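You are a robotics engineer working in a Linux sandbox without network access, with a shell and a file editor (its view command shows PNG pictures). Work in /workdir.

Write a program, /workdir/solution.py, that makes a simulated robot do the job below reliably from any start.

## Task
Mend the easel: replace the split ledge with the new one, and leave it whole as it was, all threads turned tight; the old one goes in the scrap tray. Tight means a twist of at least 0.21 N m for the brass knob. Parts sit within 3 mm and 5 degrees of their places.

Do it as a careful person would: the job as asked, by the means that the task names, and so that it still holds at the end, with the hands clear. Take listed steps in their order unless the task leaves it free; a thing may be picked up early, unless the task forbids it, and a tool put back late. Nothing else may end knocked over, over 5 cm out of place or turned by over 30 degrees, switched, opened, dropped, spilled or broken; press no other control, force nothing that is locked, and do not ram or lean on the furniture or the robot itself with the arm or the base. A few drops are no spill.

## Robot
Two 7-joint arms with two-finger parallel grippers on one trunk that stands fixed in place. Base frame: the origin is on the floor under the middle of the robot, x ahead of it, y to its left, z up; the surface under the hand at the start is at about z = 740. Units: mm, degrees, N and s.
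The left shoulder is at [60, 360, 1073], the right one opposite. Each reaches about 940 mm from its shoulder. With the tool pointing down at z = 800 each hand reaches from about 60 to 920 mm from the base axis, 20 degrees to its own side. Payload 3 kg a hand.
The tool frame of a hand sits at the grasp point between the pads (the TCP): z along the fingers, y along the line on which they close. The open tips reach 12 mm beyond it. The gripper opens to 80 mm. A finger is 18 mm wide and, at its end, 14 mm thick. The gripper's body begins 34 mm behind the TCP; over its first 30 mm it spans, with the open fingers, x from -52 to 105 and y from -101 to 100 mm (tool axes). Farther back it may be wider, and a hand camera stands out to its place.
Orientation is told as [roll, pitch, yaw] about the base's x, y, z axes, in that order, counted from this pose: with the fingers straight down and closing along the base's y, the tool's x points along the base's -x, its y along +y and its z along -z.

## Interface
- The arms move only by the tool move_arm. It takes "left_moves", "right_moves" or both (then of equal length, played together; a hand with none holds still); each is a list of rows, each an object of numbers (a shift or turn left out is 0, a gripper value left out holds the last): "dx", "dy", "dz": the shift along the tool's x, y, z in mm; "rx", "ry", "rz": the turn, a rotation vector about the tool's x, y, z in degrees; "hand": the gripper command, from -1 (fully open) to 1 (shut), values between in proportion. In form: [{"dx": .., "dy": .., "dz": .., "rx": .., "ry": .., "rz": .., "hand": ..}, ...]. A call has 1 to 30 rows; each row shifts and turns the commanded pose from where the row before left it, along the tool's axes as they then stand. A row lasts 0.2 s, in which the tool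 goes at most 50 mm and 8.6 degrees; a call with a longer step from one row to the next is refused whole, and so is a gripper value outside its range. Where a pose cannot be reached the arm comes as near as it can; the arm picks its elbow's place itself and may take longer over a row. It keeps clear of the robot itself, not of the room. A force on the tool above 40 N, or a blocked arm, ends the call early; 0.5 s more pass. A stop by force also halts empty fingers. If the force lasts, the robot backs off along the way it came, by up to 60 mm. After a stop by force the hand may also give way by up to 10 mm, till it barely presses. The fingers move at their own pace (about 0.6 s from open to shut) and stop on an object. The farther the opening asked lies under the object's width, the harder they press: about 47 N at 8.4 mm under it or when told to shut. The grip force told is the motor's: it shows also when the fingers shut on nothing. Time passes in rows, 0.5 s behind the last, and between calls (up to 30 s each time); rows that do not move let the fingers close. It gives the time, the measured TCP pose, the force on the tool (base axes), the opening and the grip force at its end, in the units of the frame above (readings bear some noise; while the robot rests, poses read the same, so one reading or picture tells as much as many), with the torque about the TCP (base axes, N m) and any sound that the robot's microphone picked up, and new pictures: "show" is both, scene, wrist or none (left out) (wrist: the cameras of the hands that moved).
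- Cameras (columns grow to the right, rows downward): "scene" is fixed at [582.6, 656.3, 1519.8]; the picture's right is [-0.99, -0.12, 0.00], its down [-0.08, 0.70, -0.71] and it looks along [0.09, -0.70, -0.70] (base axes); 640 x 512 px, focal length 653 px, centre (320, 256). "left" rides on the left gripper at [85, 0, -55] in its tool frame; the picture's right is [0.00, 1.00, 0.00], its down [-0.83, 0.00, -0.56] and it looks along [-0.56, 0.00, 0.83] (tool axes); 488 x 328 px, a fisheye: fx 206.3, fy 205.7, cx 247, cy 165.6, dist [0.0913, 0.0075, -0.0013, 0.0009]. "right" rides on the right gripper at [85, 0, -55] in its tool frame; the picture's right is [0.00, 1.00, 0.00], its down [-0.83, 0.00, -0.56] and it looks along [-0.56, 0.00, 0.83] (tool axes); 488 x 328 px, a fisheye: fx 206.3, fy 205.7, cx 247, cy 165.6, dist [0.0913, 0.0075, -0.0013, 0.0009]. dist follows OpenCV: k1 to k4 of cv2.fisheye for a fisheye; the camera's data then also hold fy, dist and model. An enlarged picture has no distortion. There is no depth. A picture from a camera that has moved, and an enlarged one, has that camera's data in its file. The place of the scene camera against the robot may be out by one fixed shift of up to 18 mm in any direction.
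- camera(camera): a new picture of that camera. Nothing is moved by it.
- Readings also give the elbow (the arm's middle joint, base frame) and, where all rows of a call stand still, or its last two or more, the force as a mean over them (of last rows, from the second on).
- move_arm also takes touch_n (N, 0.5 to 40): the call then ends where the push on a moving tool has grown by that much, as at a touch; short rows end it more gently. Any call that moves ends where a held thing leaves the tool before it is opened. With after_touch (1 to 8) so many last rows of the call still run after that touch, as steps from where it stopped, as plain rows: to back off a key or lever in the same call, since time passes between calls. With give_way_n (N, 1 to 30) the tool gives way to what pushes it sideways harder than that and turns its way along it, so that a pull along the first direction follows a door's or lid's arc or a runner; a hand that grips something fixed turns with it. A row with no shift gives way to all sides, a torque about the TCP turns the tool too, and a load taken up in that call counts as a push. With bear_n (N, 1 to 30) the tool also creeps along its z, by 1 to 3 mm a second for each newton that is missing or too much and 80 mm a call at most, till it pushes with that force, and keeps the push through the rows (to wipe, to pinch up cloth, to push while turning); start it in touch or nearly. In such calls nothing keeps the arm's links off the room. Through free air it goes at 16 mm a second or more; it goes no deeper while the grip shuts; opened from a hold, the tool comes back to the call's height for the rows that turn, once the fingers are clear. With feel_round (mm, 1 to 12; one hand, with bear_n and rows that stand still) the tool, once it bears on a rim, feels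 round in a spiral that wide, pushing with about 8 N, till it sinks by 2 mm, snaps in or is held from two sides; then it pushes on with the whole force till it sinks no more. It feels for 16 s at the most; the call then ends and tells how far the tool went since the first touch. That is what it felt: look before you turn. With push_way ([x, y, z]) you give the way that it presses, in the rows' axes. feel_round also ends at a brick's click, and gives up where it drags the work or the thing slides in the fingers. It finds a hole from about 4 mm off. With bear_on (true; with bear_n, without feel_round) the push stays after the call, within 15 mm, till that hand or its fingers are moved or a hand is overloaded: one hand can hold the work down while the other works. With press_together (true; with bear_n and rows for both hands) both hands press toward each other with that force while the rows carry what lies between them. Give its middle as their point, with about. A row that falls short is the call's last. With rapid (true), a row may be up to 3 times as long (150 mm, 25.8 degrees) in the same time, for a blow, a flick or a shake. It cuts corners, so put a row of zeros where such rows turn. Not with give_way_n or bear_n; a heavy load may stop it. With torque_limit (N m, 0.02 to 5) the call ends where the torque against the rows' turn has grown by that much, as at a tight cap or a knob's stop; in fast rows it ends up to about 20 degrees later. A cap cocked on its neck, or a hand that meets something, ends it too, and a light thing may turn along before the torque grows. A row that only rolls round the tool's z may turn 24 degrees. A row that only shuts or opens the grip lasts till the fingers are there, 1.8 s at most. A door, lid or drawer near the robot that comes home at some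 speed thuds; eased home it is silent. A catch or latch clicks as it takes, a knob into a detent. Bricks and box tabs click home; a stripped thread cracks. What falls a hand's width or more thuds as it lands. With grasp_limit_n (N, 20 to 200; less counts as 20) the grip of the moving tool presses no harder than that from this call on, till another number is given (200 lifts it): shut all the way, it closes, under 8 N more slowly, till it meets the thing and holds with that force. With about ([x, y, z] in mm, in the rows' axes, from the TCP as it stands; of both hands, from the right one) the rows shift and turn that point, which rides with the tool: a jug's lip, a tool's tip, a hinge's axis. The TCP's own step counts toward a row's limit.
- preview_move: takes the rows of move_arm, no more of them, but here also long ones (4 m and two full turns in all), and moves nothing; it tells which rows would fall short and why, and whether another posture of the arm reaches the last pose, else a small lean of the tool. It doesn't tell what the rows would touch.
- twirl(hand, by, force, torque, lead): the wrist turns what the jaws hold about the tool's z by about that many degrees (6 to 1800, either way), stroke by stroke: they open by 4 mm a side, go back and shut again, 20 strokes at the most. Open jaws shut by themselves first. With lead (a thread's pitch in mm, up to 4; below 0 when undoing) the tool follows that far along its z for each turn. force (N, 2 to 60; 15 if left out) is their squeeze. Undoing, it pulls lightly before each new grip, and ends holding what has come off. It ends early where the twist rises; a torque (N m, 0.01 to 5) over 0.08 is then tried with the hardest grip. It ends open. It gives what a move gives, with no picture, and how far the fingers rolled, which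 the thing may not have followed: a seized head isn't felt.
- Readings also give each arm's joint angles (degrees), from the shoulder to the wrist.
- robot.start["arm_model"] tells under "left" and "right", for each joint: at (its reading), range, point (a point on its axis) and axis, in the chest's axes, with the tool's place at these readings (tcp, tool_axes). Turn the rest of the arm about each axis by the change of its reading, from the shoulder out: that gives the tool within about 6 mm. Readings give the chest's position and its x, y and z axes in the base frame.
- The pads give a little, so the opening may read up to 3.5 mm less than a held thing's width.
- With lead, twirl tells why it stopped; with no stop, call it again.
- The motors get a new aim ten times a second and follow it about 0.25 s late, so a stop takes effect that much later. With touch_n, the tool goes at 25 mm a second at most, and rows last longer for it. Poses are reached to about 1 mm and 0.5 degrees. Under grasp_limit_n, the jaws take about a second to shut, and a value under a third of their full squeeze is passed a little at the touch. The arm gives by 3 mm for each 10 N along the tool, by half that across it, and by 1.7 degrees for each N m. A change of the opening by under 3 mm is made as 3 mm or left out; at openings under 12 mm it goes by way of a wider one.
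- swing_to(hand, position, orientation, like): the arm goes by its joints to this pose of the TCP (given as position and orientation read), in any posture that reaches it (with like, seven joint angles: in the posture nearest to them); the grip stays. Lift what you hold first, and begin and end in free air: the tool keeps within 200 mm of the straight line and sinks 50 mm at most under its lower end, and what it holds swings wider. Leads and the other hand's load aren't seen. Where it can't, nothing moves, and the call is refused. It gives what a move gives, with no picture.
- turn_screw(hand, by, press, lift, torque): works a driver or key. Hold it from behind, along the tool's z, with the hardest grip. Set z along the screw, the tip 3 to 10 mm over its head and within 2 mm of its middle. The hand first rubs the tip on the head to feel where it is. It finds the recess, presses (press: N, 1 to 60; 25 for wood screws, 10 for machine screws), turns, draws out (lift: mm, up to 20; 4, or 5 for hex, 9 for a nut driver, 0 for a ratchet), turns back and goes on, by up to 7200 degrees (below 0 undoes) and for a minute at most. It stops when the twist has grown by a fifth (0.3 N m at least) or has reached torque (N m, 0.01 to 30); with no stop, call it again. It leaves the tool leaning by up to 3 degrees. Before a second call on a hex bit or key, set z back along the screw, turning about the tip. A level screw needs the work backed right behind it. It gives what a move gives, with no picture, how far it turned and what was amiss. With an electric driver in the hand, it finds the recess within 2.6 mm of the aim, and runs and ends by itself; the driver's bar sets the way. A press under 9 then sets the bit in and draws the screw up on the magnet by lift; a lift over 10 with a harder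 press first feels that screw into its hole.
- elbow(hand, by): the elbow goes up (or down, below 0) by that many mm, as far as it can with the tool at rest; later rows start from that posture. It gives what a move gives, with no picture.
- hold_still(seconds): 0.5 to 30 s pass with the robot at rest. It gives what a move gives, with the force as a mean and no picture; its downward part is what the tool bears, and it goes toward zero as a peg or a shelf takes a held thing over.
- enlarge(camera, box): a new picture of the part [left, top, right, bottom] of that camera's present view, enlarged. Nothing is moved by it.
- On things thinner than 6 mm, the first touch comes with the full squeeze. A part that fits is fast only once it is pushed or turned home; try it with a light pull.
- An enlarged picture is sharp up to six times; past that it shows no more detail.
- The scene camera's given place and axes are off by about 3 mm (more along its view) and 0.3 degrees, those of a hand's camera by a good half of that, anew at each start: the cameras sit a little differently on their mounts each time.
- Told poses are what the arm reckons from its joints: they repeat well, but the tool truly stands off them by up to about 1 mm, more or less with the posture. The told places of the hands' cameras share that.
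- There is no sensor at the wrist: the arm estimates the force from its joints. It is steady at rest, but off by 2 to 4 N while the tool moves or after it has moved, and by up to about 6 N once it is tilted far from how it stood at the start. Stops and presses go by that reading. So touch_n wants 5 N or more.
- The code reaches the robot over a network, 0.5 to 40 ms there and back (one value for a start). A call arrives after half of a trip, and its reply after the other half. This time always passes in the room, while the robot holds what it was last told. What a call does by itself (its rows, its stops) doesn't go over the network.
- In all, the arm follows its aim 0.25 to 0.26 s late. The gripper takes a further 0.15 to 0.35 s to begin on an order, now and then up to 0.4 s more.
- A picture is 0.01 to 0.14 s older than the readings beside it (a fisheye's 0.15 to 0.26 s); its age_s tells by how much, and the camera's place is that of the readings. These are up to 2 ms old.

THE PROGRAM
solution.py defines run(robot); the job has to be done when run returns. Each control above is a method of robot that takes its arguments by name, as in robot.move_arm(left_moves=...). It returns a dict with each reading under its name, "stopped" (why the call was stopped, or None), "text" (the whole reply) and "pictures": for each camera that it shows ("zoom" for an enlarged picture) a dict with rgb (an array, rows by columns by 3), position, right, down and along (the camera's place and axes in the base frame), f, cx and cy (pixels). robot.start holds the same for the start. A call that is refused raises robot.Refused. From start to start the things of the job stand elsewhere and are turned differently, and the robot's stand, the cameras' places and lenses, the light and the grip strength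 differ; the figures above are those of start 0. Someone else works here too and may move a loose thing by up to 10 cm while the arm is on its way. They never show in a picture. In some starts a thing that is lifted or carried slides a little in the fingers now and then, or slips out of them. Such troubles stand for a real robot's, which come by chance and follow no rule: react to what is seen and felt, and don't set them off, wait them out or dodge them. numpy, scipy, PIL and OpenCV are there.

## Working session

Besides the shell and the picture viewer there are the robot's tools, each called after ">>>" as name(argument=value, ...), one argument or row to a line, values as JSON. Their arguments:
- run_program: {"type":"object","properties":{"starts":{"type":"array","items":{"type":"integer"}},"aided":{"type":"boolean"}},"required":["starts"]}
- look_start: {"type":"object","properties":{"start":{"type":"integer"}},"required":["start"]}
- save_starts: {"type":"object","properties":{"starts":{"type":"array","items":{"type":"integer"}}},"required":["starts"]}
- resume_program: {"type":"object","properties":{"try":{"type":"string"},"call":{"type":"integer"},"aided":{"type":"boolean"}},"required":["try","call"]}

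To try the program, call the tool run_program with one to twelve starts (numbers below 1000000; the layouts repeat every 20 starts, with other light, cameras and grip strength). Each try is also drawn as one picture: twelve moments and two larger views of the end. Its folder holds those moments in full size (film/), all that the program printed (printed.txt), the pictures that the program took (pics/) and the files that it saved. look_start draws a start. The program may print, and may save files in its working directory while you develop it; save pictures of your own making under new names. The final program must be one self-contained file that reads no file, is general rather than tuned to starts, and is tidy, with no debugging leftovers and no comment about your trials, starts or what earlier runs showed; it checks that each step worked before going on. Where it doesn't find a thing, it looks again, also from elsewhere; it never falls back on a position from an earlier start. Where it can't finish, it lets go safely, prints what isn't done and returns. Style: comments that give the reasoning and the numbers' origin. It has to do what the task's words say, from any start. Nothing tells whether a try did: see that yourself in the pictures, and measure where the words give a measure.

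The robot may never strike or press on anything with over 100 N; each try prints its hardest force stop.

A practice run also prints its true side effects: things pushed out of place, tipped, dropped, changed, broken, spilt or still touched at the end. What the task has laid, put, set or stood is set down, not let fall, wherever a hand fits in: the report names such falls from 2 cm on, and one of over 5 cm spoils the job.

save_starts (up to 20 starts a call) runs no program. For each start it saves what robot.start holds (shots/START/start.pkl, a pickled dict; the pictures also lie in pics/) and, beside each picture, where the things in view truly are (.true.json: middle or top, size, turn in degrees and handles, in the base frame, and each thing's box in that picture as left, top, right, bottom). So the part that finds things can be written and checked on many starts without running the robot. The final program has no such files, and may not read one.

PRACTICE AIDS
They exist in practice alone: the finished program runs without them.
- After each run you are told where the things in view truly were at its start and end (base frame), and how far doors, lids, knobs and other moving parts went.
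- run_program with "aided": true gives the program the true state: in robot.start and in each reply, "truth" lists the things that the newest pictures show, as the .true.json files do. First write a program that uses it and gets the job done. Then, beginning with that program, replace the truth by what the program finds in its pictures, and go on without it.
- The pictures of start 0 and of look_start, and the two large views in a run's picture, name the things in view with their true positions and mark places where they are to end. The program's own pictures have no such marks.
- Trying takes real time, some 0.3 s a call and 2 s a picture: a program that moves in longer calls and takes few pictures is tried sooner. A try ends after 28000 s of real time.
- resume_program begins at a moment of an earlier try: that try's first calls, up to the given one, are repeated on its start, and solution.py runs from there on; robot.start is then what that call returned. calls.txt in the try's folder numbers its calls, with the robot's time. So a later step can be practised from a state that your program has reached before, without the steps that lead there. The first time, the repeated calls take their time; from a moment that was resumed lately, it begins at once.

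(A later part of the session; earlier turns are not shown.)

```bash
cd /workdir && sed -n 900,1350p solution.py
```

```text
def ranked(fits):
    return sorted(fits, key=lambda fit: -fit[1])


def likely(model, guesses, view, freedom):
    """Up to three guesses, at different places, that fit a picture from afar well enough for a closer look."""
    fits = [refine(model, T, [view], SLIDING, (5, 3, 2)) for T in guesses]
    found = []
    for T, share in ranked(refine(model, T, [view], freedom, (3, 2, 1.5)) for T, _ in fits if view.in_sight(model, T)):
        if share > LIKELY and all(norm((T - other)[:2, 3]) > 25 for other in found):
            found.append(T)
    return found[:3]


class Job:
    def __init__(self, robot):
        readings = dict(robot.start)
        self.left, self.right = Arm(robot, "left", readings), Arm(robot, "right", readings)
        # Ledges and canvas are held 8 mm off their middle: only so does the hand, with its
        # box on one side, go down between the rods.
        self.old = Part("split ledge", LEDGE, (0, 0, 36), ledge_grips(-1), RIGHT_PARK)
        self.old.grips += [grip for grip in fallen_bar_grips(LEDGE) if not grip.tips]  # scrap may lie any way up
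        self.new = Part("new ledge", LEDGE, (0, 0, 36), ledge_grips(1) + fallen_bar_grips(LEDGE))
        self.new.place = LOST
        self.canvas = Part("canvas", CANVAS, (-19.5, 0, 50), grips_across(0, (8, -20, 40, -45), 70, 16),
                           (-160, 0), sweep=180)
        # Its 7 mm lip, 43 mm from the back edge, makes the holder lean on a table; on another part it leans more.
        self.holder = Part("canvas holder", HOLDER, (0, 0, 140), grips_across(-11, (0, -35, 35), 17, 48),
                           (-130, 330), pose((0, 0, 2.1), turn=(0, 9.5, 0)))
        self.holder.grips += fallen_bar_grips(HOLDER) + fallen_grips(HOLDER, (0, 22, 0))
        self.crown = Part("crown bar", CROWN, (0, 0, 172), grips_across(0, (0, -40, 40), 13.5, 24),
                          (-160, 160), sweep=180)
        # The crown bar is the same either way up.
        self.crown.grips += [grip for grip in fallen_bar_grips(CROWN) if tilt_of(grip.lie) < 135]
        self.knobs = [Part(f"{name} knob", KNOB, (0, side * ROD_Y, KNOB_Z), knob_grips(1) + fallen_knob_grips(),
                           (x, 380), sweep=1) for name, side, x in (("left", 1, 10), ("right", -1, -50))]
        self.parts = [self.old, self.new, self.canvas, self.holder, self.crown, *self.knobs]
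        # The left arm has the new ledge and the free mat on its side, and the right one the tray.
        self.for_right_arm, self.working = [self.old], self.left
        self.easel = self.home = self.tray = self.leaflet = None
        self.overviews, self.mat_tint, self.yellow, self.bad_spots = [], None, False, []

    # ----- what is known -----

    @property
    def floor(self):
        return BOARD_Z if self.easel is None else self.easel[2, 3]

    def assembly(self, without=None):
        seated = [(part.shape, part.seat) for part in self.parts if part.place == ON_EASEL and part is not without]
        return [(FOOT, np.eye(4)), (RODS, np.eye(4))] + seated

    def things(self, without=None, easel=True):
        """All that is known to stand about, as (shape, pose)."""
        found = [(part.shape, part.pose) for part in self.parts if part.place == LOOSE and part is not without]
        found += [(shape, T) for shape, T in ((TRAY, self.tray), (LEAFLET, self.leaflet)) if T is not None]
        if easel and self.easel is not None:
            found += [(shape, self.easel @ seat) for shape, seat in self.assembly(without)]
        return found

    def beneath(self, part):
        """The part on the board, straight under where it was last known to be."""
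        return shifted(part.pose, (0, 0, self.floor - part.shape.lowest(part.pose)))

    def obstacles(self):
        # Anything may have been shifted meanwhile, so the board counts as covered with low parts.
        lost = [(part.shape, self.beneath(part)) for part in self.parts if part.place == LOST and part.pose is not None]
        return self.things() + lost + [(LITTER, pose((0, 0, self.floor)))]

    def onto_board(self, T, margin=0):
        """The nearest pose that is over the board by the margin."""
        local = inv(self.home) @ T
        local[:2, 3] = np.clip(local[:2, 3], BOARD[0] + margin, BOARD[1] - margin)
        return self.home @ local

    def on_mat(self, points):
        return norm(self.tints(points * (1, 1, 0) + (0, 0, self.floor)) - self.mat_tint) < 0.15

    def borne(self, part, T):
        """Whether the part, at T, would rest on something and not in it, to the 4 mm by which a fit may be out."""
        points, others = apply(T, part.shape.points), self.things(part)
        heights = points[:, 2] - self.floor
        sunk = heights < np.where(self.on_mat(points), -4, -13)  # beside the board, the table is 9 mm lower
        if sunk.any() or any(shape.contains(apply(inv(at), points), 4).any() for shape, at in others):
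            return False
        return min(heights.min(), gap([(part.shape, T)], others)) < 4

    def go(self, arm, target):
        arm.travel(target, self.obstacles())

    def go_to_look(self, arm, target):
        self.go(arm, arm.within_reach(self.onto_board(target, 80)))

    def withdraw(self, arm):
        """Straight up, till the hand is above everything."""
        rise = arm.clear_height(arm.pose, self.obstacles()) - arm.pose[2, 3]
        if rise > 2:
            arm.rise(rise, pace=20)

    def rest(self, arm):
        """Out of the other arm's way, and low, which keeps the forearm off shelves beside the table."""
        self.withdraw(arm)
        self.go(arm, self.home @ pose((40, 320 * arm.side, 140), -90 * arm.side) @ DOWN)

    def owner(self, part):
        return self.right if part in self.for_right_arm else self.left

    def turn_to(self, arm):
        """Gets the other arm out of this one's way, and calibrates its camera."""
        if arm is not self.working:
            self.park(self.working)
            self.rest(self.working)
            self.working = arm
        if not arm.calibrated:
            self.calibrate(arm)
            self.settle_height(arm, self.home[2, 3])
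        return arm

    # ----- finding things -----

    def hover(self, arm, centre, yaw=0):
        """Takes the hand high over the board, but well short of its ends, beyond which walls stand.

        The right elbow works under a wall shelf, so that hand stays nearer and only just clears the stripped easel.
        """
        y = np.clip(centre[1], self.home[1, 3] - 250, self.home[1, 3] + 330)
        z = self.floor + (300 if arm is self.left else 215)
        self.go_to_look(arm, pose((centre[0], y, z), yaw - 90 * arm.side) @ DOWN)

    def overview(self, arm, centre, yaw, reach, blockers):
        """A picture of the board within reach of the centre, from above everything on it."""
        self.hover(arm, centre, yaw)
        corners = [(centre[0] + x, centre[1] + y, self.floor) for x in (-reach, reach) for y in (-reach, reach)]
        return arm.look(corners, blockers)

    def hunt(self, arm, model, start, seek, blockers, freedom=SLIDING, reach=130):
        """Yields poses worth a closer look: round the start, then from other sides, then all over the board.

        seek(point, views, reach) gives guesses round a point of the board.
        """
        here = at_height(start, self.floor)[:3, 3]
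        grid = apply(self.home, [(x, y, 0) for x in (-180, 80) for y in (-360, -120, 120, 360)])
        stations = [(here, yaw) for yaw in (0, 90, -90)] + [(grid[k], 0) for k in np.argsort(norm(grid - here))]
        for centre, yaw in stations:
            view = self.overview(arm, centre, yaw, reach + 70, blockers)
            guesses = [T for T in seek(centre, [view], reach) if np.allclose(self.onto_board(T), T)]
            yield from likely(model, guesses, view, freedom)

    def examine(self, arm, model, guess, freedom, blockers, margin=12):
        """Fits the model near the guess in a new picture; returns pose, share and picture."""
        view = arm.look(around(model, guess, margin), blockers)
        T, share = refine(model, guess, [view], freedom)
        if share < SURE + 0.15:
            near = search(model, guess, [view], margin + 4, np.arange(-8, 9, 2), cell=1.0, keep=2)
            T, share = bettered((T, share), [refine(model, G, [view], freedom) for G in near])
        if freedom[2].any():
            # A fit can catch on neighbouring edges a little nearer or farther.
            ray = apply(T, model[-1][1][:3, 3]) - view.eye
            others = [shifted(T, step * ray / norm(ray)) for step in (-3, 3)]
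            T, share = bettered((T, share), [refine(model, G, [view], freedom, (1.3, 0.9, 0.9)) for G in others])
        return T, share, view

    def see_easel(self, arm, station=(-30, 0, 265), covered=False):
        """Finds the easel afresh, which is light and may have shifted, with the TCP at the station.

        While a fallen part may cover it, an easel that doesn't show is taken to stand where it last did.
        """
        def seek(at, views, reach):
            return search(self.assembly(), pose(at, yaw_of(self.easel)), views, reach, np.arange(-40, 41, 4))

        def guesses():
            yield self.easel
            self.park(arm)  # a load would hide too much
            yield from self.hunt(arm, self.assembly(), self.easel, seek, self.things(easel=False))
        for guess in guesses():
            self.go_to_look(arm, guess @ pose(station, -90 * arm.side) @ DOWN)
            freedom = SLIDING if arm.calibrated else UPRIGHT
            T, share, view = self.examine(arm, self.assembly(), guess, freedom, self.things(easel=False))
            if share > FAINT:
                self.easel = T
            if share > FAINT or covered:
                return view
        raise GiveUp("the easel wasn't found")

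    def survey(self):
        """Finds the easel roughly, gets the right arm out of the way, calibrates the left camera and looks round."""
        arm = self.left
        model, start = self.assembly(), pose((600, 10, BOARD_Z))  # the middle of where both arms reach
        views = [arm.lens, self.right.lens]
        for station in (600, 160), (480, 160), (720, 160), None:
            guesses = search(model, start, views, 220, np.arange(-40, 41, 5), cell=3)
            self.home, share = best(refine(model, T, views, SLIDING, (6, 4, 3)) for T in guesses)
            if share > LIKELY or station is None:
                break
            views = [self.overview(arm, station, 0, 300, ())]
        self.easel = self.home
        self.left.midline = self.right.midline = self.home[1, 3]
        self.right.rise(min(1020 - self.right.pose[2, 3], 0))
        self.rest(self.right)
        self.calibrate(arm)
        self.settle_height(arm, self.feel_floor(arm))
        self.home = self.easel
        self.find_leaflet(arm)
        self.find_tray(arm)
        self.map_mat(arm)
        self.new.pose = shifted(self.home, (30, 190, 0))  # the search begins on the left arm's part of the board
        self.recover(arm, self.new)
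        knob = self.knobs[1]
        if norm((self.home @ knob.seat)[:2, 3] - arm.shoulder) > REACH - 20:  # the easel may creep that far
            self.for_right_arm.append(knob)
            knob.grips, knob.park = knob_grips(-1) + fallen_knob_grips(), RIGHT_PARK

    def calibrate(self, arm):
        """Finds how the camera truly sits on the hand, from the easel as seen at three rolls of the hand.

        The camera's error turns with the hand and the easel's doesn't, so least squares parts them.
        """
        self.see_easel(arm, (0, 0, 270))
        top = self.easel @ pose((0, 0, 170))
        rows, seen = [], []
        for yaw in 0, 90, -90:
            self.go_to_look(arm, self.easel @ pose((0, 0, 270), yaw - 90 * arm.side) @ DOWN)
            T, share, _ = self.examine(arm, self.assembly(), self.easel, FREE, self.things(easel=False))
            if share < FAINT:
                raise Setback("the easel didn't show well enough to calibrate the camera")
            R, lever = arm.pose[:3, :3], (top - arm.pose)[:3, 3]
            swing = np.radians(np.cross(R.T, lever).T)
            rows.append(np.hstack([np.eye(6), -np.block([[R, swing], [0 * R, R]])]))
            seen.append([*(apply(T, (0, 0, 170)) - top[:3, 3]), *turn_of(T @ inv(top))])
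        weight = np.tile([1 / 0.2] * 3 + [1 / 0.15] * 3, len(rows))  # a fit is good to 0.2 mm and 0.15 degrees
        prior = np.diag([0.01] * 6 + [1 / 2] * 3 + [1 / 0.2] * 3)  # the camera to 2 mm and 0.2 degrees
        error = np.linalg.lstsq(np.vstack([np.vstack(rows) * weight[:, None], prior]),
                                np.r_[np.ravel(seen) * weight, np.zeros(12)], rcond=None)[0]
        arm.camera_error = pose(error[6:9], turn=error[9:]) @ arm.camera_error
        self.easel = pose(self.easel[:3, 3] + error[:3], yaw_of(self.easel) + error[5])

    def feel_floor(self, arm):
        """The true height of the board, from a touch on the crown bar."""
        top = self.easel @ self.crown.seat @ pose((0, 0, CROWN.high[2] + TIP), -90) @ DOWN
        arm.set_fingers(SHUT)
        self.go(arm, top)
        arm.move(shifted(top, (0, 0, 10)))
        arm.feel_to(shifted(top, (0, 0, -9)))
        error = arm.pose[2, 3] - top[2, 3]
        self.withdraw(arm)
        arm.open(80)
        if abs(error) > 7:
            raise Setback("the crown bar wasn't felt where it was seen")
        return self.floor + error

    def settle_height(self, arm, floor):
        """Rolling tells nothing of the camera's place along the tool; the board's true height does."""
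        arm.camera_error = pose((0, 0, self.floor - floor)) @ arm.camera_error
        self.easel = shifted(self.easel, (0, 0, floor - self.floor))
        arm.calibrated = True

    def find_leaflet(self, arm):
        """The leaflet stands behind the board, where the hand could meet it."""
        model, views = [(LEAFLET, pose(turn=(0, 30, 0)))], [arm.lens, self.right.lens]
        starts = [shifted(self.home, (230, y, 0)) for y in range(-200, 201, 100)]
        for station in 0, 200, None:
            guesses = [T for start in starts
                       for T in search(model, start, views, 70, np.arange(-30, 31, 2), cell=5, keep=2)]
            T, share = best(refine(model, T, views, SLIDING, (20, 14, 10, 7, 5, 5)) for T in guesses)
            if share > SURE - 0.05:
                self.leaflet = T @ model[0][1]
            if self.leaflet is not None or station is None:
                return
            self.go_to_look(arm, self.home @ pose((-120, station, 400)) @ DOWN)
            views = [arm.look(around(model, starts[2], 150), self.things())]

    def map_mat(self, arm):
        """Pictures that tell where the mat lies bare. Its colour is taken from round the easel's foot."""
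        self.overviews += [self.overview(arm, apply(self.home, (-80, y, 0))[:2], 0, 220, self.things())
                           for y in (-100, 130, 330)]
        ring = np.array([(x, y, 0) for x in range(-100, 90, 5) for y in range(-100, 115, 5)
                         if max(abs(x + 5) - 55, abs(y) - 85) > 15])
        self.mat_tint = np.nanmedian(self.tints(apply(self.home, ring)), axis=0)

    def tints(self, points):
        """The tints at points of the board, from the last overview that shows them."""
        tints = np.full((len(points), 2), np.nan)
        for view in self.overviews:
            seen = view.tints(points)
            tints = np.where(np.isnan(seen), tints, seen)
        return tints

    def find_tray(self, arm):
        """The tray is the patch of its size where a picture shows yellow at the heights of both its floor and its rim.

        A held part hides much of it, so each picture only brings up to date what it shows.
        """
        others = [(shape, T) for shape, T in self.things() if shape is not TRAY]
        start = shifted(self.home, (-100, -220, 0)) if self.tray is None else self.tray  # the right arm's side
        xs, ys = (range(low, high, 3) for low, high in BOARD.T)
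        cells = apply(self.home, [(x, y, 0) for x in xs for y in ys])
        for x, y, yaw in (0, 0, 0), (130, 0, 0), (-130, 0, 0), (0, 0, 90), (0, 0, -90), (0, 200, 0), (0, 400, 0):
            view = self.overview(arm, start[:2, 3] + (x, y), yaw, 250, others)
            tint = np.minimum(*(view.tints(cells + (0, 0, z))[:, 1] for z in (2, 27)))
            self.yellow = np.where(np.isnan(tint), self.yellow, tint > 0.55)  # the tray has 0.9, wood 0.4
            count, patches = cv2.connectedComponents(self.yellow.astype(np.uint8).reshape(len(xs), -1))
            for patch in range(1, count):
                middle, size, angle = cv2.minAreaRect(cells[patches.ravel() == patch, :2].astype(np.float32))
                if np.abs(np.sort(size) - 2 * TRAY.high[:2]).max() < 10:
                    self.tray = pose((*middle, self.floor), angle if size[0] < size[1] else angle - 90)
                    return
        raise GiveUp("the scrap tray wasn't found")

    def check_seat(self, arm, part):
        """How far off its place on the easel the part shows, by the better of two sides. If by neither, it is lost."""
        covered, part.place, least = part.place == LOST, ON_EASEL, np.inf
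        for x in -30, 30:
            view = self.see_easel(arm, (x, 0, 265), covered)
            view.blockers += [(shape, self.easel @ seat, 1.0) for shape, seat in self.assembly(part)[1:]
                              if shape is RODS or seat[2, 3] > part.seat[2, 3]]
            T, share = refine(part.model, self.easel @ part.seat, [view], SLIDING)
            error = inv(self.easel @ part.seat) @ T
            if share > FAIR and abs(yaw_of(error)) < 5:
                least = min(least, norm(error[:3, 3]))
            if least < IN_PLACE:
                break
        if least > 2 * IN_PLACE:
            part.lose()
        return least

    def perches(self, arm, part):
        """Yields poses on the easel worth a closer look: over the part's seat, on the studs or on a level top."""
        for x in -30, 30:
            view = self.see_easel(arm, (x, 0, 265), covered=True)
            view.blockers += [(shape, self.easel @ seat, 1.5) for shape, seat in self.assembly()]
            guesses = [self.easel @ at_height(part.seat, z) for z in np.arange(part.seat[2, 3], STUD_TOP + 1, 4)]
            guesses += [self.easel @ T for T in part.hooked()]
            tops = [seat[2, 3] + shape.boxes[0, 2, 1] for shape, seat in self.assembly() if len(shape.boxes)]
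            for top in {min(tops), max(tops)}:
                guesses += part.search(apply(self.easel, (0, 0, top)), [view], 80)
            yield from likely(part.model, [T for T in guesses if self.borne(part, T)], view, part.freedom(FREE))

    def confirm(self, arm, part, guess):
        """The best fit of the part near the guess in pictures from two sides, and its share in the worse of them."""
        middle, views = apply(guess, part.shape.middle), []
        for yaw in 0, 90, -90, 180:
            station = pose(middle + (0, 0, 120), yaw - 90 * arm.side) @ DOWN
            if len(views) < 2 and arm.suits(arm.within_reach(station)):
                self.go_to_look(arm, station)
                view = arm.look(around(part.model, guess, 30), self.things(part))
                if view.in_sight(part.model, guess):
                    views.append(view)
        if len(views) < 2:
            return guess, 0.0

        def judged(T):
            T, _ = refine(part.model, T, views, part.freedom(FREE))
            if self.borne(part, T) and all(view.in_sight(part.model, T) and part.shows(T, 1, view) for view in views):
                return T, min(refine(part.model, T, [view], SHIFTING, (0.9,))[1] for view in views)
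            return T, 0.0
        # Much of the outline is the same with the part turned round or over, so all lies compete.
        level = part.shape.lowest(guess)
        guesses = [guess] + part.search((*middle[:2], level if level > self.floor + 12 else self.floor), views, 24, 3)
        fits = ranked(refine(part.model, T, views, part.freedom(FREE), (5, 3, 2, 1.3, 0.9)) for T in guesses)
        return best(judged(T) for T in [guess] + [T for T, _ in fits if self.borne(part, T)][:3])

    def recover(self, arm, part):
        """Hunts for a lost part, first where it may have fallen. A middling fit only counts if no better turns up."""
        over_easel = part.fallen and gap([(part.shape, self.beneath(part))], [(FOOT, self.easel)]) < 30
        if over_easel and self.check_seat(arm, part) < 2 * IN_PLACE:
            return

        def seek(at, views, reach):
            return [T for T in part.search(at, views, reach, keep=8) if self.borne(part, T)]

        def guesses():
            if part.fallen:
                yield from self.perches(arm, part) if over_easel else [self.beneath(part)]
            yield from self.hunt(arm, part.model, part.pose, seek, self.things(part), part.freedom(FREE))
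        T, share = None, 0.0
        for guess in guesses():
            T, share = best([(T, share), self.confirm(arm, part, guess)])
            if share > part.least_share + 0.17:
                break
        if share < part.least_share:
            raise GiveUp(f"the {part.name} wasn't found lying so that it can be taken")
        part.place, part.pose = LOOSE, T
        # Back on its seat, it is held in line by the rods. A knob's thread holds it up to 7 mm higher.
        error = inv(self.easel @ part.seat) @ T
        if norm(error[:2, 3]) < 3 and tilt_of(error) < 5 and abs(error[2, 3]) < (8 if part.shape is KNOB else 2):
            if part.shape is KNOB:
                part.place, part.seat[2, 3] = ON_EASEL, T[2, 3] - self.floor
            elif abs(yaw_of(error)) < 5:
                part.place = ON_EASEL

    def find(self, arm, part):
        """Looks at the part from close above its grip; where it isn't there, hunts for it."""
        if part.place == LOOSE:
            station = upright(part.pose @ self.choose_grip(arm, part).pose) @ DOWN
            self.go_to_look(arm, shifted(station, (0, 0, 70)))
            T, share, view = self.examine(arm, part.model, part.pose, part.freedom(FREE), self.things(part))
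            if part.shows(T, share, view) and view.in_sight(part.model, T) and self.borne(part, T):
                part.pose = T
            else:
                part.place = LOST
        if part.place == LOST:
            self.recover(arm, part)
        if part.place == ON_EASEL:
            part.grip = part.grips[0]
            self.see_easel(arm, (*(part.seat @ part.grip.pose)[:2, 3], 255))
            part.pose = self.easel @ part.seat
        else:
            part.grip = self.choose_grip(arm, part)

    def see_load(self, arm):
        """Measures how the part sits in the fingers, where it may have slid; tells whether it could."""
        part, H = arm.load, arm.pose
        view = arm.look(around(part.model, H @ part.in_hand, 6), at_load=True)
        # Between flat pads it can only shift, and tip about the line on which they close.
        freedom = part.freedom(np.column_stack([SHIFTING, np.r_[0, 0, 0, H[:3, 1]]]))
        T, share = refine(part.model, H @ part.in_hand, [view], freedom)
        if share < SURE + 0.15 or not part.shows(T, share, view):
            slides = [pose((x, 0, z), turn=(0, tip, 0)) for x in (-6, 0, 6) for z in np.arange(-5, part.depth + 1, 5)
                      for tip in ((0,) if part.shape is KNOB else (-6, 0, 6))]
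            T, share = bettered((T, share), [refine(part.model, H @ slide @ part.in_hand, [view], freedom)
                                             for slide in slides])
        if not part.shows(T, share, view):
            return False
        part.in_hand = inv(H) @ T
        return True

    # ----- taking and laying down -----

    def handy(self, arm, H):
        """Whether that pose of the tool suits the arm, and keeps it off the other arm and the walls."""
        return arm.suits(H) and not arm.trespasses(H) and np.allclose(self.onto_board(H @ WRIST), H @ WRIST)

    def room(self, part, grip):
        return gap([grip.hand(part.pose)], self.things(part))

    def choose_grip(self, arm, part):
        """The first grip that is handy, leaves the hand 8 mm and hasn't failed; else the next best."""
        def merit(grip):
            H = part.pose @ grip.pose
            strain = 0 if arm is self.owner(part) else abs(arm.roll_at(H)) / 45  # their order suits the owner's wrist
            return min(self.room(part, grip), 8) - 3 * grip.failures + 9 * self.handy(arm, H) - strain
        return max(part.grips_at(part.pose), key=merit)

    def pushes(self, arm, part):
        """Ways to push the part to where a grip has room, shortest first: the shut hand behind it, and the shift."""
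        others, points = self.things(part), apply(part.pose, part.shape.points)
        base = (*apply(part.pose, part.shape.middle)[:2], points[:, 2].min())
        for length, turn in product(range(30, 160, 30), (0, 180, 90, -90)):
            frame = pose(base, yaw_of(self.easel if part.shape is KNOB else part.pose) + turn)
            shifts = np.arange(0, length + 1, 15)[:, None] * frame[:3, 1]
            end = shifted(part.pose, shifts[-1])
```

```bash
cd /workdir && sed -n 1350,1800p solution.py
```

```text
            end = shifted(part.pose, shifts[-1])
            if not (any(self.handy(arm, end @ grip.pose) and gap([grip.hand(end)], others) > 8
                        for grip in part.grips_at(end))
                    and all(self.borne(part, shifted(part.pose, by)) for by in shifts)):
                continue
            behind = apply(inv(frame), points)[:, 1].min() - 4
            for aside, lean, yaw in product((0, 5, -5), (0, -10, -20), (0, 180, 90, -90)):
                fingers = 9 if yaw % 180 else SHUT / 2 + 15  # half their width, or half their shut thickness
                H = frame @ pose((aside, behind - fingers, 18), yaw) @ pose(turn=(0, lean, 0)) @ DOWN
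                # So low down, the hand may begin 50 mm farther into the other arm's half.
                if (arm.suits(H) and self.handy(arm, shifted(H, (0, 50 * arm.side, 0)))
                        and gap([hand_at(H, SHUT)], [(part.shape, part.pose)]) > LEAST_ROOM
                        and all(gap([hand_at(shifted(H, by), SHUT)], others) > LEAST_ROOM for by in shifts)):
                    yield H, shifts[-1]

    def push_clear(self, arm, part):
        """Pushes a part that lies too close to the easel or the tray along the board, if there is a way."""
        start, by = next(self.pushes(arm, part), (None, None))
        if start is None:
            return
        arm.open(SHUT)
        self.go(arm, start)
        if arm.feel_to(shifted(start, (0, 0, 8)), pace=5) < 4 and arm.feel_to(start) < 2.5:
            arm.feel_to(shifted(start, by * (1 + 4 / norm(by))), pace=5)
            arm.move(shifted(arm.pose, -4 * by / norm(by)))
            part.pose, part.fallen = shifted(part.pose, (arm.pose - start)[:3, 3]), True  # it may have toppled
            part.forget_failures()
        self.withdraw(arm)
        arm.open(80)

    def make_room(self, arm, part):
        """Moves away a loose part that is in the way of the grip; failing that, the part itself."""
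        for other in self.parts:
            if (other.place == LOOSE and other not in (part, self.old)
                    and gap([part.grip.hand(part.pose)], [(other.shape, other.pose)]) < 8
                    and self.room(other, self.choose_grip(arm, other)) > LEAST_ROOM):
                self.pick(arm, other)
                self.park(arm)
                part.forget_failures()
                return
        top = apply(part.pose, part.shape.points)[:, 2].max() - self.floor
        if part.place == LOOSE and top < 45:  # it passes under the gripper's body, and can't fall far
            self.push_clear(arm, part)

    def fetch(self, arm, part):
        """Lays the part as near to its parking place as this arm gets, where the other can take it."""
        self.pick(self.turn_to(arm), part)
        self.park(arm)

    def reach_round(self, arm, part):
        """Brings the open fingers round the part, and makes sure by a last look that it is still there."""
        self.find(arm, part)
        grip = part.grip
        target = part.pose @ grip.pose
        if part.place == LOOSE and arm.trespasses(target):
            self.fetch(self.right if arm is self.left else self.left, part)
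            raise Setback(f"the {part.name} lay on the other arm's side")
        grip.failures += 1
        if self.room(part, grip) < LEAST_ROOM:
            self.make_room(arm, part)
            raise Setback(f"the hand had no room at the {part.name}")
        arm.open(grip.opening)
        self.go(arm, target)
        if arm.feel_to(shifted(target, (0, 0, 8)), pace=5) > 4 or arm.feel_to(target) > 2.5:
            raise Setback(f"something was in the way to the {part.name}")
        grip.failures -= 1
        self.see_between_fingers(arm, part)
        target = part.pose @ part.grip.pose
        if norm((target - arm.pose)[:3, 3]) > 0.7:
            arm.move(target, pace=2, touch_n=TOUCH_N)

    def see_between_fingers(self, arm, part):
        T, share, view = self.examine(arm, part.model, part.pose, UPRIGHT, self.things(part), 6)
        if not part.shows(T, share, view) or norm((T - part.pose)[:3, 3]) > 7:
            part.misses += 1
            if part.misses > 1:
                part.lose()
            raise Setback(f"the {part.name} was no longer where it had been seen")
        # The height of a seat is known better than it can be seen, unless a thread sets it.
        seated = part.place == ON_EASEL and part.shape is not KNOB
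        part.pose, part.misses = at_height(T, part.pose[2, 3]) if seated else T, 0
        if part.shape is KNOB and part.grip.lie is None:  # on a round thing, any grip is the first
            part.grip = part.grips[0]
            part.pose = pose(T[:3, 3], yaw_of(arm.pose) - yaw_of(part.grip.pose))

    def clasp(self, arm, part):
        arm.set_fingers(0)
        if not -4.5 < arm.opening - part.grip.width < 2:
            raise Setback(f"the fingers didn't close on the {part.name} as they should")

    def lift(self, arm, part):
        """Lifts what the fingers have closed on, clear of the rods if it is on them."""
        x, _, z = (inv(arm.pose) @ part.pose @ part.grip.pose)[:3, 3]
        part.in_hand = pose((x, 0, z)) @ inv(part.grip.pose)  # the fingers centre and square it
        in_groove = part is self.canvas and part.place == ON_EASEL
        arm.load, part.place = part, HELD
        if in_groove:
            self.slide_canvas(arm, arm.pose, OVER_LIP, IN_FRONT)
        elif gap([(part.shape, part.pose)], [(RODS, self.easel)]) < 10:
            self.draw_off(arm)
        self.withdraw(arm)

    def slide_canvas(self, arm, seated, *stations):
        """Moves the tool through these shifts from its pose at the seat.

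        The canvas keeps this low, since a long fall would leave it flat, where the fingers can't span it.
        """
        for station in stations:
            target = shifted(seated, self.easel[:3, :3] @ station)
            arm.feel_to(target, pace=5)
            if norm((arm.pose - target)[:3, 3]) > 4:
                raise Setback("the canvas met something in front of the rods")

    def draw_off(self, arm):
        """Straight up along the rods. A part that binds would lift the easel, so it is eased sideways then."""
        part, start = arm.load, arm.pose
        target = shifted(start, (0, 0, max(self.floor + STUD_TOP + 6 - part.shape.lowest(start @ part.in_hand), 1)))
        for nudge in NUDGES:
            left = arm.feel_to(shifted(target, (*nudge, 0)), pace=5)
            if arm.laden:
                arm.feel_to(start, pace=5)
            elif left < 3:
                return
        self.let_go(arm, LOST)
        raise GiveUp(f"the {part.name} binds on the rods")

    def pick(self, arm, part):
        if arm.load is not part:
            self.reach_round(arm, part)
            self.clasp(arm, part)
            self.lift(arm, part)

    def pick_squarely(self, arm, part):
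        """Takes the part by its first grip. Till that can be done, it is laid down anew or tipped toward upright."""
        for _ in range(12):
            self.pick(arm, part)
            if part.grip is part.grips[0]:
                return
            self.park(arm)
        raise GiveUp(f"the {part.name} couldn't be set upright")

    def free_spots(self, arm, part, room=10):
        """Bare pieces of mat where the hand fits, now and at the later steps; those near the part's own first."""
        others = self.things(part)
        later = [ledge.grips[0].hand(self.easel @ ledge.seat) for ledge in (self.old, self.new)]
        later += [other.grip.hand(other.pose) for other in self.parts if other.place == LOOSE]
        points = apply(part.laid(), part.shape.points)
        low, high = points.min(0) - 6, points.max(0) + 6
        patch = np.array([(x, y, 0) for x in np.linspace(low[0], high[0], 5) for y in np.linspace(low[1], high[1], 9)])
        spots = product(range(-220, 110, 10), range(-320, 420, 10), (0, -90, 90, 180))
        for x, y, yaw in sorted(spots, key=lambda spot: norm(np.subtract(spot[:2], part.park)) + abs(spot[2])):
            spot = self.home @ pose((x, y, 0), yaw)
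            T = spot @ part.laid()
            hands, wrist = [part.grip.hand(T)], (BEND, pose((T @ part.grip.pose)[:3, 3]) @ DOWN)
            if arm is self.owner(part) and not part.grip.tips:
                hands.append(part.grips_at(T)[0].hand(T))
            if (all(self.handy(arm, H) and np.allclose(arm.within_reach(H), H) for _, H in hands)
                    and all(norm((T - bad)[:2, 3]) > 50 for bad in self.bad_spots)
                    and self.on_mat(apply(spot, patch)).mean() > 0.95
                    and gap([(part.shape, T)], others + later) > room + 5 and gap(hands, others) > room
                    and gap([wrist], others) > 25):  # the forearm rises only slowly from it
                yield T

    def set_down(self, arm, T):
        """Lowers the held part till it is felt to rest at T, and lets go."""
        part = arm.load
        self.go(arm, T @ inv(part.in_hand))
        self.see_load(arm)
        target = T @ inv(part.in_hand)
        if arm.feel_to(shifted(target, (0, 0, 8)), pace=5) < 3:
            arm.feel_to(shifted(target, (0, 0, -14)))
        if arm.pose[2, 3] - target[2, 3] > 6:
            raise Setback(f"the {part.name} met something on its way down")
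        self.let_go(arm, LOST if part.grip.tips else LOOSE)  # a tipped part has yet to settle

    def let_go(self, arm, place):
        part = arm.load
        arm.load, part.place, part.pose = None, place, arm.pose @ part.in_hand
        part.forget_failures()
        arm.open(part.grip.opening)
        self.withdraw(arm)

    def park(self, arm):
        part = arm.load
        if part is None:
            return
        spot = next(self.free_spots(arm, part), None)
        if spot is None:  # where parts lay before, the mat may be bare by now
            self.map_mat(arm)
            spot = next(self.free_spots(arm, part, room=5), None)
        if spot is None:
            raise GiveUp(f"there is no room to lay down the {part.name}")
        try:
            self.set_down(arm, spot)
        except Setback:
            if arm.load:
                self.bad_spots.append(spot)
            raise

    # ----- the knobs -----

    def begin_stroke(self, arm, knob, way):
        """Takes the open fingers round the knob to where the last joint has a stroke before it; way 1 tightens.

        The hand follows the knob's height but keeps its axis: an error in centring it anew would
        walk the light easel on by twice that error at each stroke.
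        """
        arm.open(knob.grip.opening)
        arm.roll(arm.side * arm.roll_now - way * STROKE / 2)
        self.see_between_fingers(arm, knob)
        knob.seat[2, 3] = knob.pose[2, 3] - self.floor
        x, y, z = (inv(arm.pose) @ knob.pose @ knob.grip.pose)[:3, 3]
        pull = max(1 - 2 / max(np.hypot(x, y), 1e-6), 0)  # only what is over 2 mm
        arm.play([{"dx": pull * x, "dy": pull * y, "dz": z}, {}])

    def comes_off(self, arm):
        """A light pull, at which a knob that its thread holds stays put; then a longer one, to weigh it."""
        start, pulled = arm.pose[2, 3], 2.5
        arm.play([{"dz": -2.5}, {}, {}])
        if arm.pose[2, 3] - start > 1.0:
            arm.play([{"dz": -2}] * 3 + [{}])
            if not arm.laden:
                return True
            pulled += 6
        arm.play([{"dz": pulled / 3}] * 3)
        return False

    def unscrew(self, arm, knob):
        self.reach_round(arm, knob)
        for stroke in range(24):  # twice what its six turns take
            self.begin_stroke(arm, knob, -1)
            in_hand, turn = inv(arm.pose) @ knob.pose, STROKE
            if stroke % 4 == 0 and knob.seat[2, 3] < KNOB_Z + 1.5:
                # It takes the hardest grip to break it loose, and a push to keep the easel from turning.
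                self.clasp(arm, knob)
                arm.play([{"dz": 2}] + [{"rz": -6}] * 8 + [{"dz": -2}])
                turn -= 48
            arm.set_fingers(LIGHT_GRIP)  # which slips harmlessly at the thread's end
            arm.roll(-turn)
            if knob.seat[2, 3] > KNOB_Z + 4.5 or stroke > 11:
                self.clasp(arm, knob)
                if self.comes_off(arm):
                    knob.pose, knob.seat[2, 3] = arm.pose @ in_hand, KNOB_Z
                    self.lift(arm, knob)
                    return
        raise Setback(f"the {knob.name} didn't come off")

    def start_thread(self, arm, knob):
        target = self.line_up(arm, knob)
        for nudge in NUDGES:
            arm.move(shifted(target, (*nudge, 14)), pace=5)
            arm.feel_to(shifted(target, (*nudge, 1)), pace=1.5)
            # Its thread takes about 6 mm above the seat; 9 mm above, it stands on the stud's tip.
            if 3.5 < arm.pose[2, 3] - target[2, 3] < 7.7:
                break
        else:
            raise Setback(f"the {knob.name} missed its stud")
        arm.play([{"dz": 0.1, "rz": 8}] * 8, about=knob.in_hand[:3, 3].tolist())
        arm.load, knob.place, knob.pose = None, ON_EASEL, arm.pose @ knob.in_hand
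        arm.open(knob.grip.opening)
        arm.move(knob.pose @ knob.grip.pose, pace=2)

    def tighten(self, arm, knob):
        """A slow stroke with the hardest grip, whose pads slip before the thread suffers; tells whether it is tight.

        The twist wavers as the pads ride over the head's twelve corners, so it is taken as a mean of
        eight steps. The knob keeps the twist of the peaks, which is more.
        """
        def step(by):
            arm.play([{"rz": by}, {}, {}])
            return arm.read("wrist_torque")[2]
        idle = np.mean([step(2) for _ in range(6)])
        self.clasp(arm, knob)
        arm.play([{"dz": 1.5}])  # the push keeps the easel from turning
        twists, tight = [0.0], False
        while len(twists) <= 24 and not tight:
            # Shorter steps once it resists: a long slip would roll the head out from between the pads.
            twists.append(step(5 if twists[-1] > TIGHT else 7) - idle)
            tight = len(twists) > 8 and np.mean(twists[-8:]) > TIGHT
        arm.play([{"dz": -1.5}])
        return tight

    # ----- the steps -----

    def take_off(self, part):
        arm = self.turn_to(self.owner(part))
        if part.place == LOST:
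            self.recover(arm, part)
        if part.place == ON_EASEL and part.shape is KNOB:
            self.unscrew(arm, part)
        self.pick_squarely(arm, part)
        self.park(arm)

    def scrap(self, part):
        arm = self.turn_to(self.owner(part))
        self.pick(arm, part)
        self.find_tray(arm)
        # The ledge and the open fingers in its middle, whichever way round suits the wrist.
        laid = lying(part.shape, part.rest if part.grip.lie is None else part.grip.lie)
        spots = [self.tray @ pose(yaw=yaw) @ pose((4, 0, 4)) @ laid for yaw in (0, 180)]
        self.set_down(arm, min(spots, key=lambda T: abs(arm.roll_at(T @ inv(part.in_hand)))))
        self.find(arm, part)
        points = apply(inv(self.tray) @ part.pose, part.shape.points)
        if (np.abs(points[:, :2]) > TRAY.high[:2]).any() or points[:, 2].min() > 10:
            raise Setback(f"the {part.name} didn't end in the tray")

    def line_up(self, arm, part):
        """Measures easel and held part in the same camera, and returns the tool's pose at the seat."""
        self.pick_squarely(arm, part)
        if part is self.canvas:
            station = (part.seat @ part.grip.pose)[:3, 3] + IN_FRONT
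        else:  # a bar stays in front of the easel's foot, so as not to hide the rods
            height = STUD_TOP + PASS_OVER + part.grip.pose[2, 3] - part.shape.low[2]
            station = (0 if part.shape is KNOB else -100, part.seat[1, 3], height)
        view = self.see_easel(arm, station)
        if arm.load is None:
            raise Setback("the easel had shifted")
        # The parts have play on the rods, so the last word on where to aim comes from the rods alone.
        view.blockers += [(shape, self.easel @ seat, 1.0) for shape, seat in self.assembly()[2:]]
        T, share = refine(alone(RODS), self.easel, [view], SLIDING, (1.3, 0.9, 0.7))
        if share > FAIR and norm((T - self.easel)[:3, 3]) < 1.5:
            self.easel = T
        measured = self.see_load(arm)
        target = self.easel @ part.seat @ inv(part.in_hand)
        room = gap([hand_at(target, part.grip.opening)], self.things())
        if not measured or not arm.suits(target) or room < LEAST_ROOM:
            self.park(arm)
            raise Setback(f"the {part.name} sat badly in the fingers")
        return target

    def into_groove(self, arm, target):
        """Takes the canvas to just above the groove's floor; returns the pose to end at."""
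        self.slide_canvas(arm, target, IN_FRONT, OVER_LIP)
        arm.feel_to(shifted(target, (0, 0, 4)))
        # Near the groove's back it carries the holder, whose weight lies far back, without tipping it.
        return shifted(target, self.easel[:3, 0] * 1.0)

    def onto_rods(self, arm, seated):
        """Takes a bar to just above its seat, slowly past the ends of studs and rods; returns the pose to end at."""
        self.go(arm, seated)
        seat = arm.load.seat[2, 3]
        for nudge in NUDGES:
            target = shifted(seated, (*nudge, 0))
            arm.feel_to(shifted(target, (0, 0, STUD_TOP + 5 - seat)), pace=5)
            if arm.feel_to(shifted(target, (0, 0, max(ROD_TOP - 5 - seat, 14)))) < 2:
                arm.feel_to(shifted(target, (0, 0, 6)), pace=5)
                break
        return target

    def lower_onto_seat(self, arm, part):
        target = self.line_up(arm, part)
        target = self.into_groove(arm, target) if part is self.canvas else self.onto_rods(arm, target)
        arm.feel_to(shifted(target, (0, 0, -5)))
        if arm.pose[2, 3] - target[2, 3] > 2.5:  # it may have slid in the fingers on the way
            self.see_load(arm)
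        short = (arm.pose @ part.in_hand - self.easel @ part.seat)[2, 3]
        if abs(short) > 2.5:
            self.draw_off(arm)
            raise Setback(f"the {part.name} stopped {short:+.0f} mm from the height of its seat")
        self.let_go(arm, ON_EASEL)

    def put_on(self, part):
        arm = self.turn_to(self.owner(part))
        if part.place != ON_EASEL:
            self.lower_onto_seat(arm, part)
        off = self.check_seat(arm, part)
        # The rods hold the other parts to within 1 mm, but the canvas has 2 mm of play each way.
        if part is self.canvas and part.place == ON_EASEL and off > IN_PLACE:
            self.lower_onto_seat(arm, part)
            off = self.check_seat(arm, part)
        if part.place != ON_EASEL:
            raise Setback(f"the {part.name} didn't show in its place")
        if part is self.canvas and off > 3:
            print(f"The canvas seems to stand {off:.1f} mm off its place.")

    def screw_on(self, knob):
        arm = self.turn_to(self.owner(knob))
        if knob.place == LOST:
            self.recover(arm, knob)
        if knob.place == ON_EASEL:
            self.reach_round(arm, knob)
        else:
            self.start_thread(arm, knob)
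        for stroke in range(24):
            self.begin_stroke(arm, knob, 1)
            height = knob.seat[2, 3] - KNOB_Z
            if height > 0.7 and stroke < 13:
                arm.set_fingers(LIGHT_GRIP)
                arm.roll(STROKE)
            elif height > 2:
                self.unscrew(arm, knob)
                raise Setback(f"the {knob.name} didn't run down its thread")
            else:
                # The torque reading wanders by 0.1 N m, so it takes two strokes in a row to be believed.
                knob.firm_strokes = knob.firm_strokes + 1 if self.tighten(arm, knob) else 0
            if knob.firm_strokes >= 2:
                arm.open(knob.grip.opening)
                self.withdraw(arm)
                return
        raise Setback(f"the {knob.name} didn't come tight")

    def back_off(self):
        for arm in self.left, self.right:
            if arm.load is None and arm.opening < arm.opened_to - 3:  # the fingers may have closed on something
                arm.open(arm.opened_to)
            self.withdraw(arm)

    def persist(self, step, *parts):
        for tries_left in reversed(range(TRIES)):
            try:
                return step(*parts)
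            except Setback as setback:
                if not tries_left:
                    raise
                print(f"Trying again: {setback}.")
                self.back_off()

    def stand_down(self):
        """Lays down what is held, if need be where it came from, and takes the hands clear."""
        arm = self.working
        with suppress(Setback, GiveUp):
            self.back_off()
            self.persist(self.park, arm)
        with suppress(Setback):
            if arm.load:
                self.set_down(arm, arm.load.pose)

    def do(self):
        steps = [("find the things", self.survey)]
        steps += [(f"take off the {part.name}", self.take_off, part)
                  for part in (*self.knobs, self.crown, self.holder, self.canvas)]
        steps += [("lay the split ledge in the scrap tray", self.scrap, self.old)]
        steps += [(f"put on the {part.name}", self.put_on, part)
                  for part in (self.new, self.canvas, self.holder, self.crown)]
        steps += [(f"screw the {knob.name} tight", self.screw_on, knob) for knob in self.knobs]
        steps += [("take the hand clear", lambda: self.rest(self.working))]
        for done, (_, *step) in enumerate(steps):
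            try:
                self.persist(*step)
            except (Setback, GiveUp) as reason:
                self.stand_down()
                print(f"Stopped, as {reason}. Not done: {'; '.join(name for name, *_ in steps[done:])}.")
                return
        print("The easel is mended, and the split ledge lies in the scrap tray.")


def run(robot):
    Job(robot).do()
```

```bash
cd /workdir && cp -r src src_049 && cp solution.py dev/final_049.py
```

```text
(no output)
```

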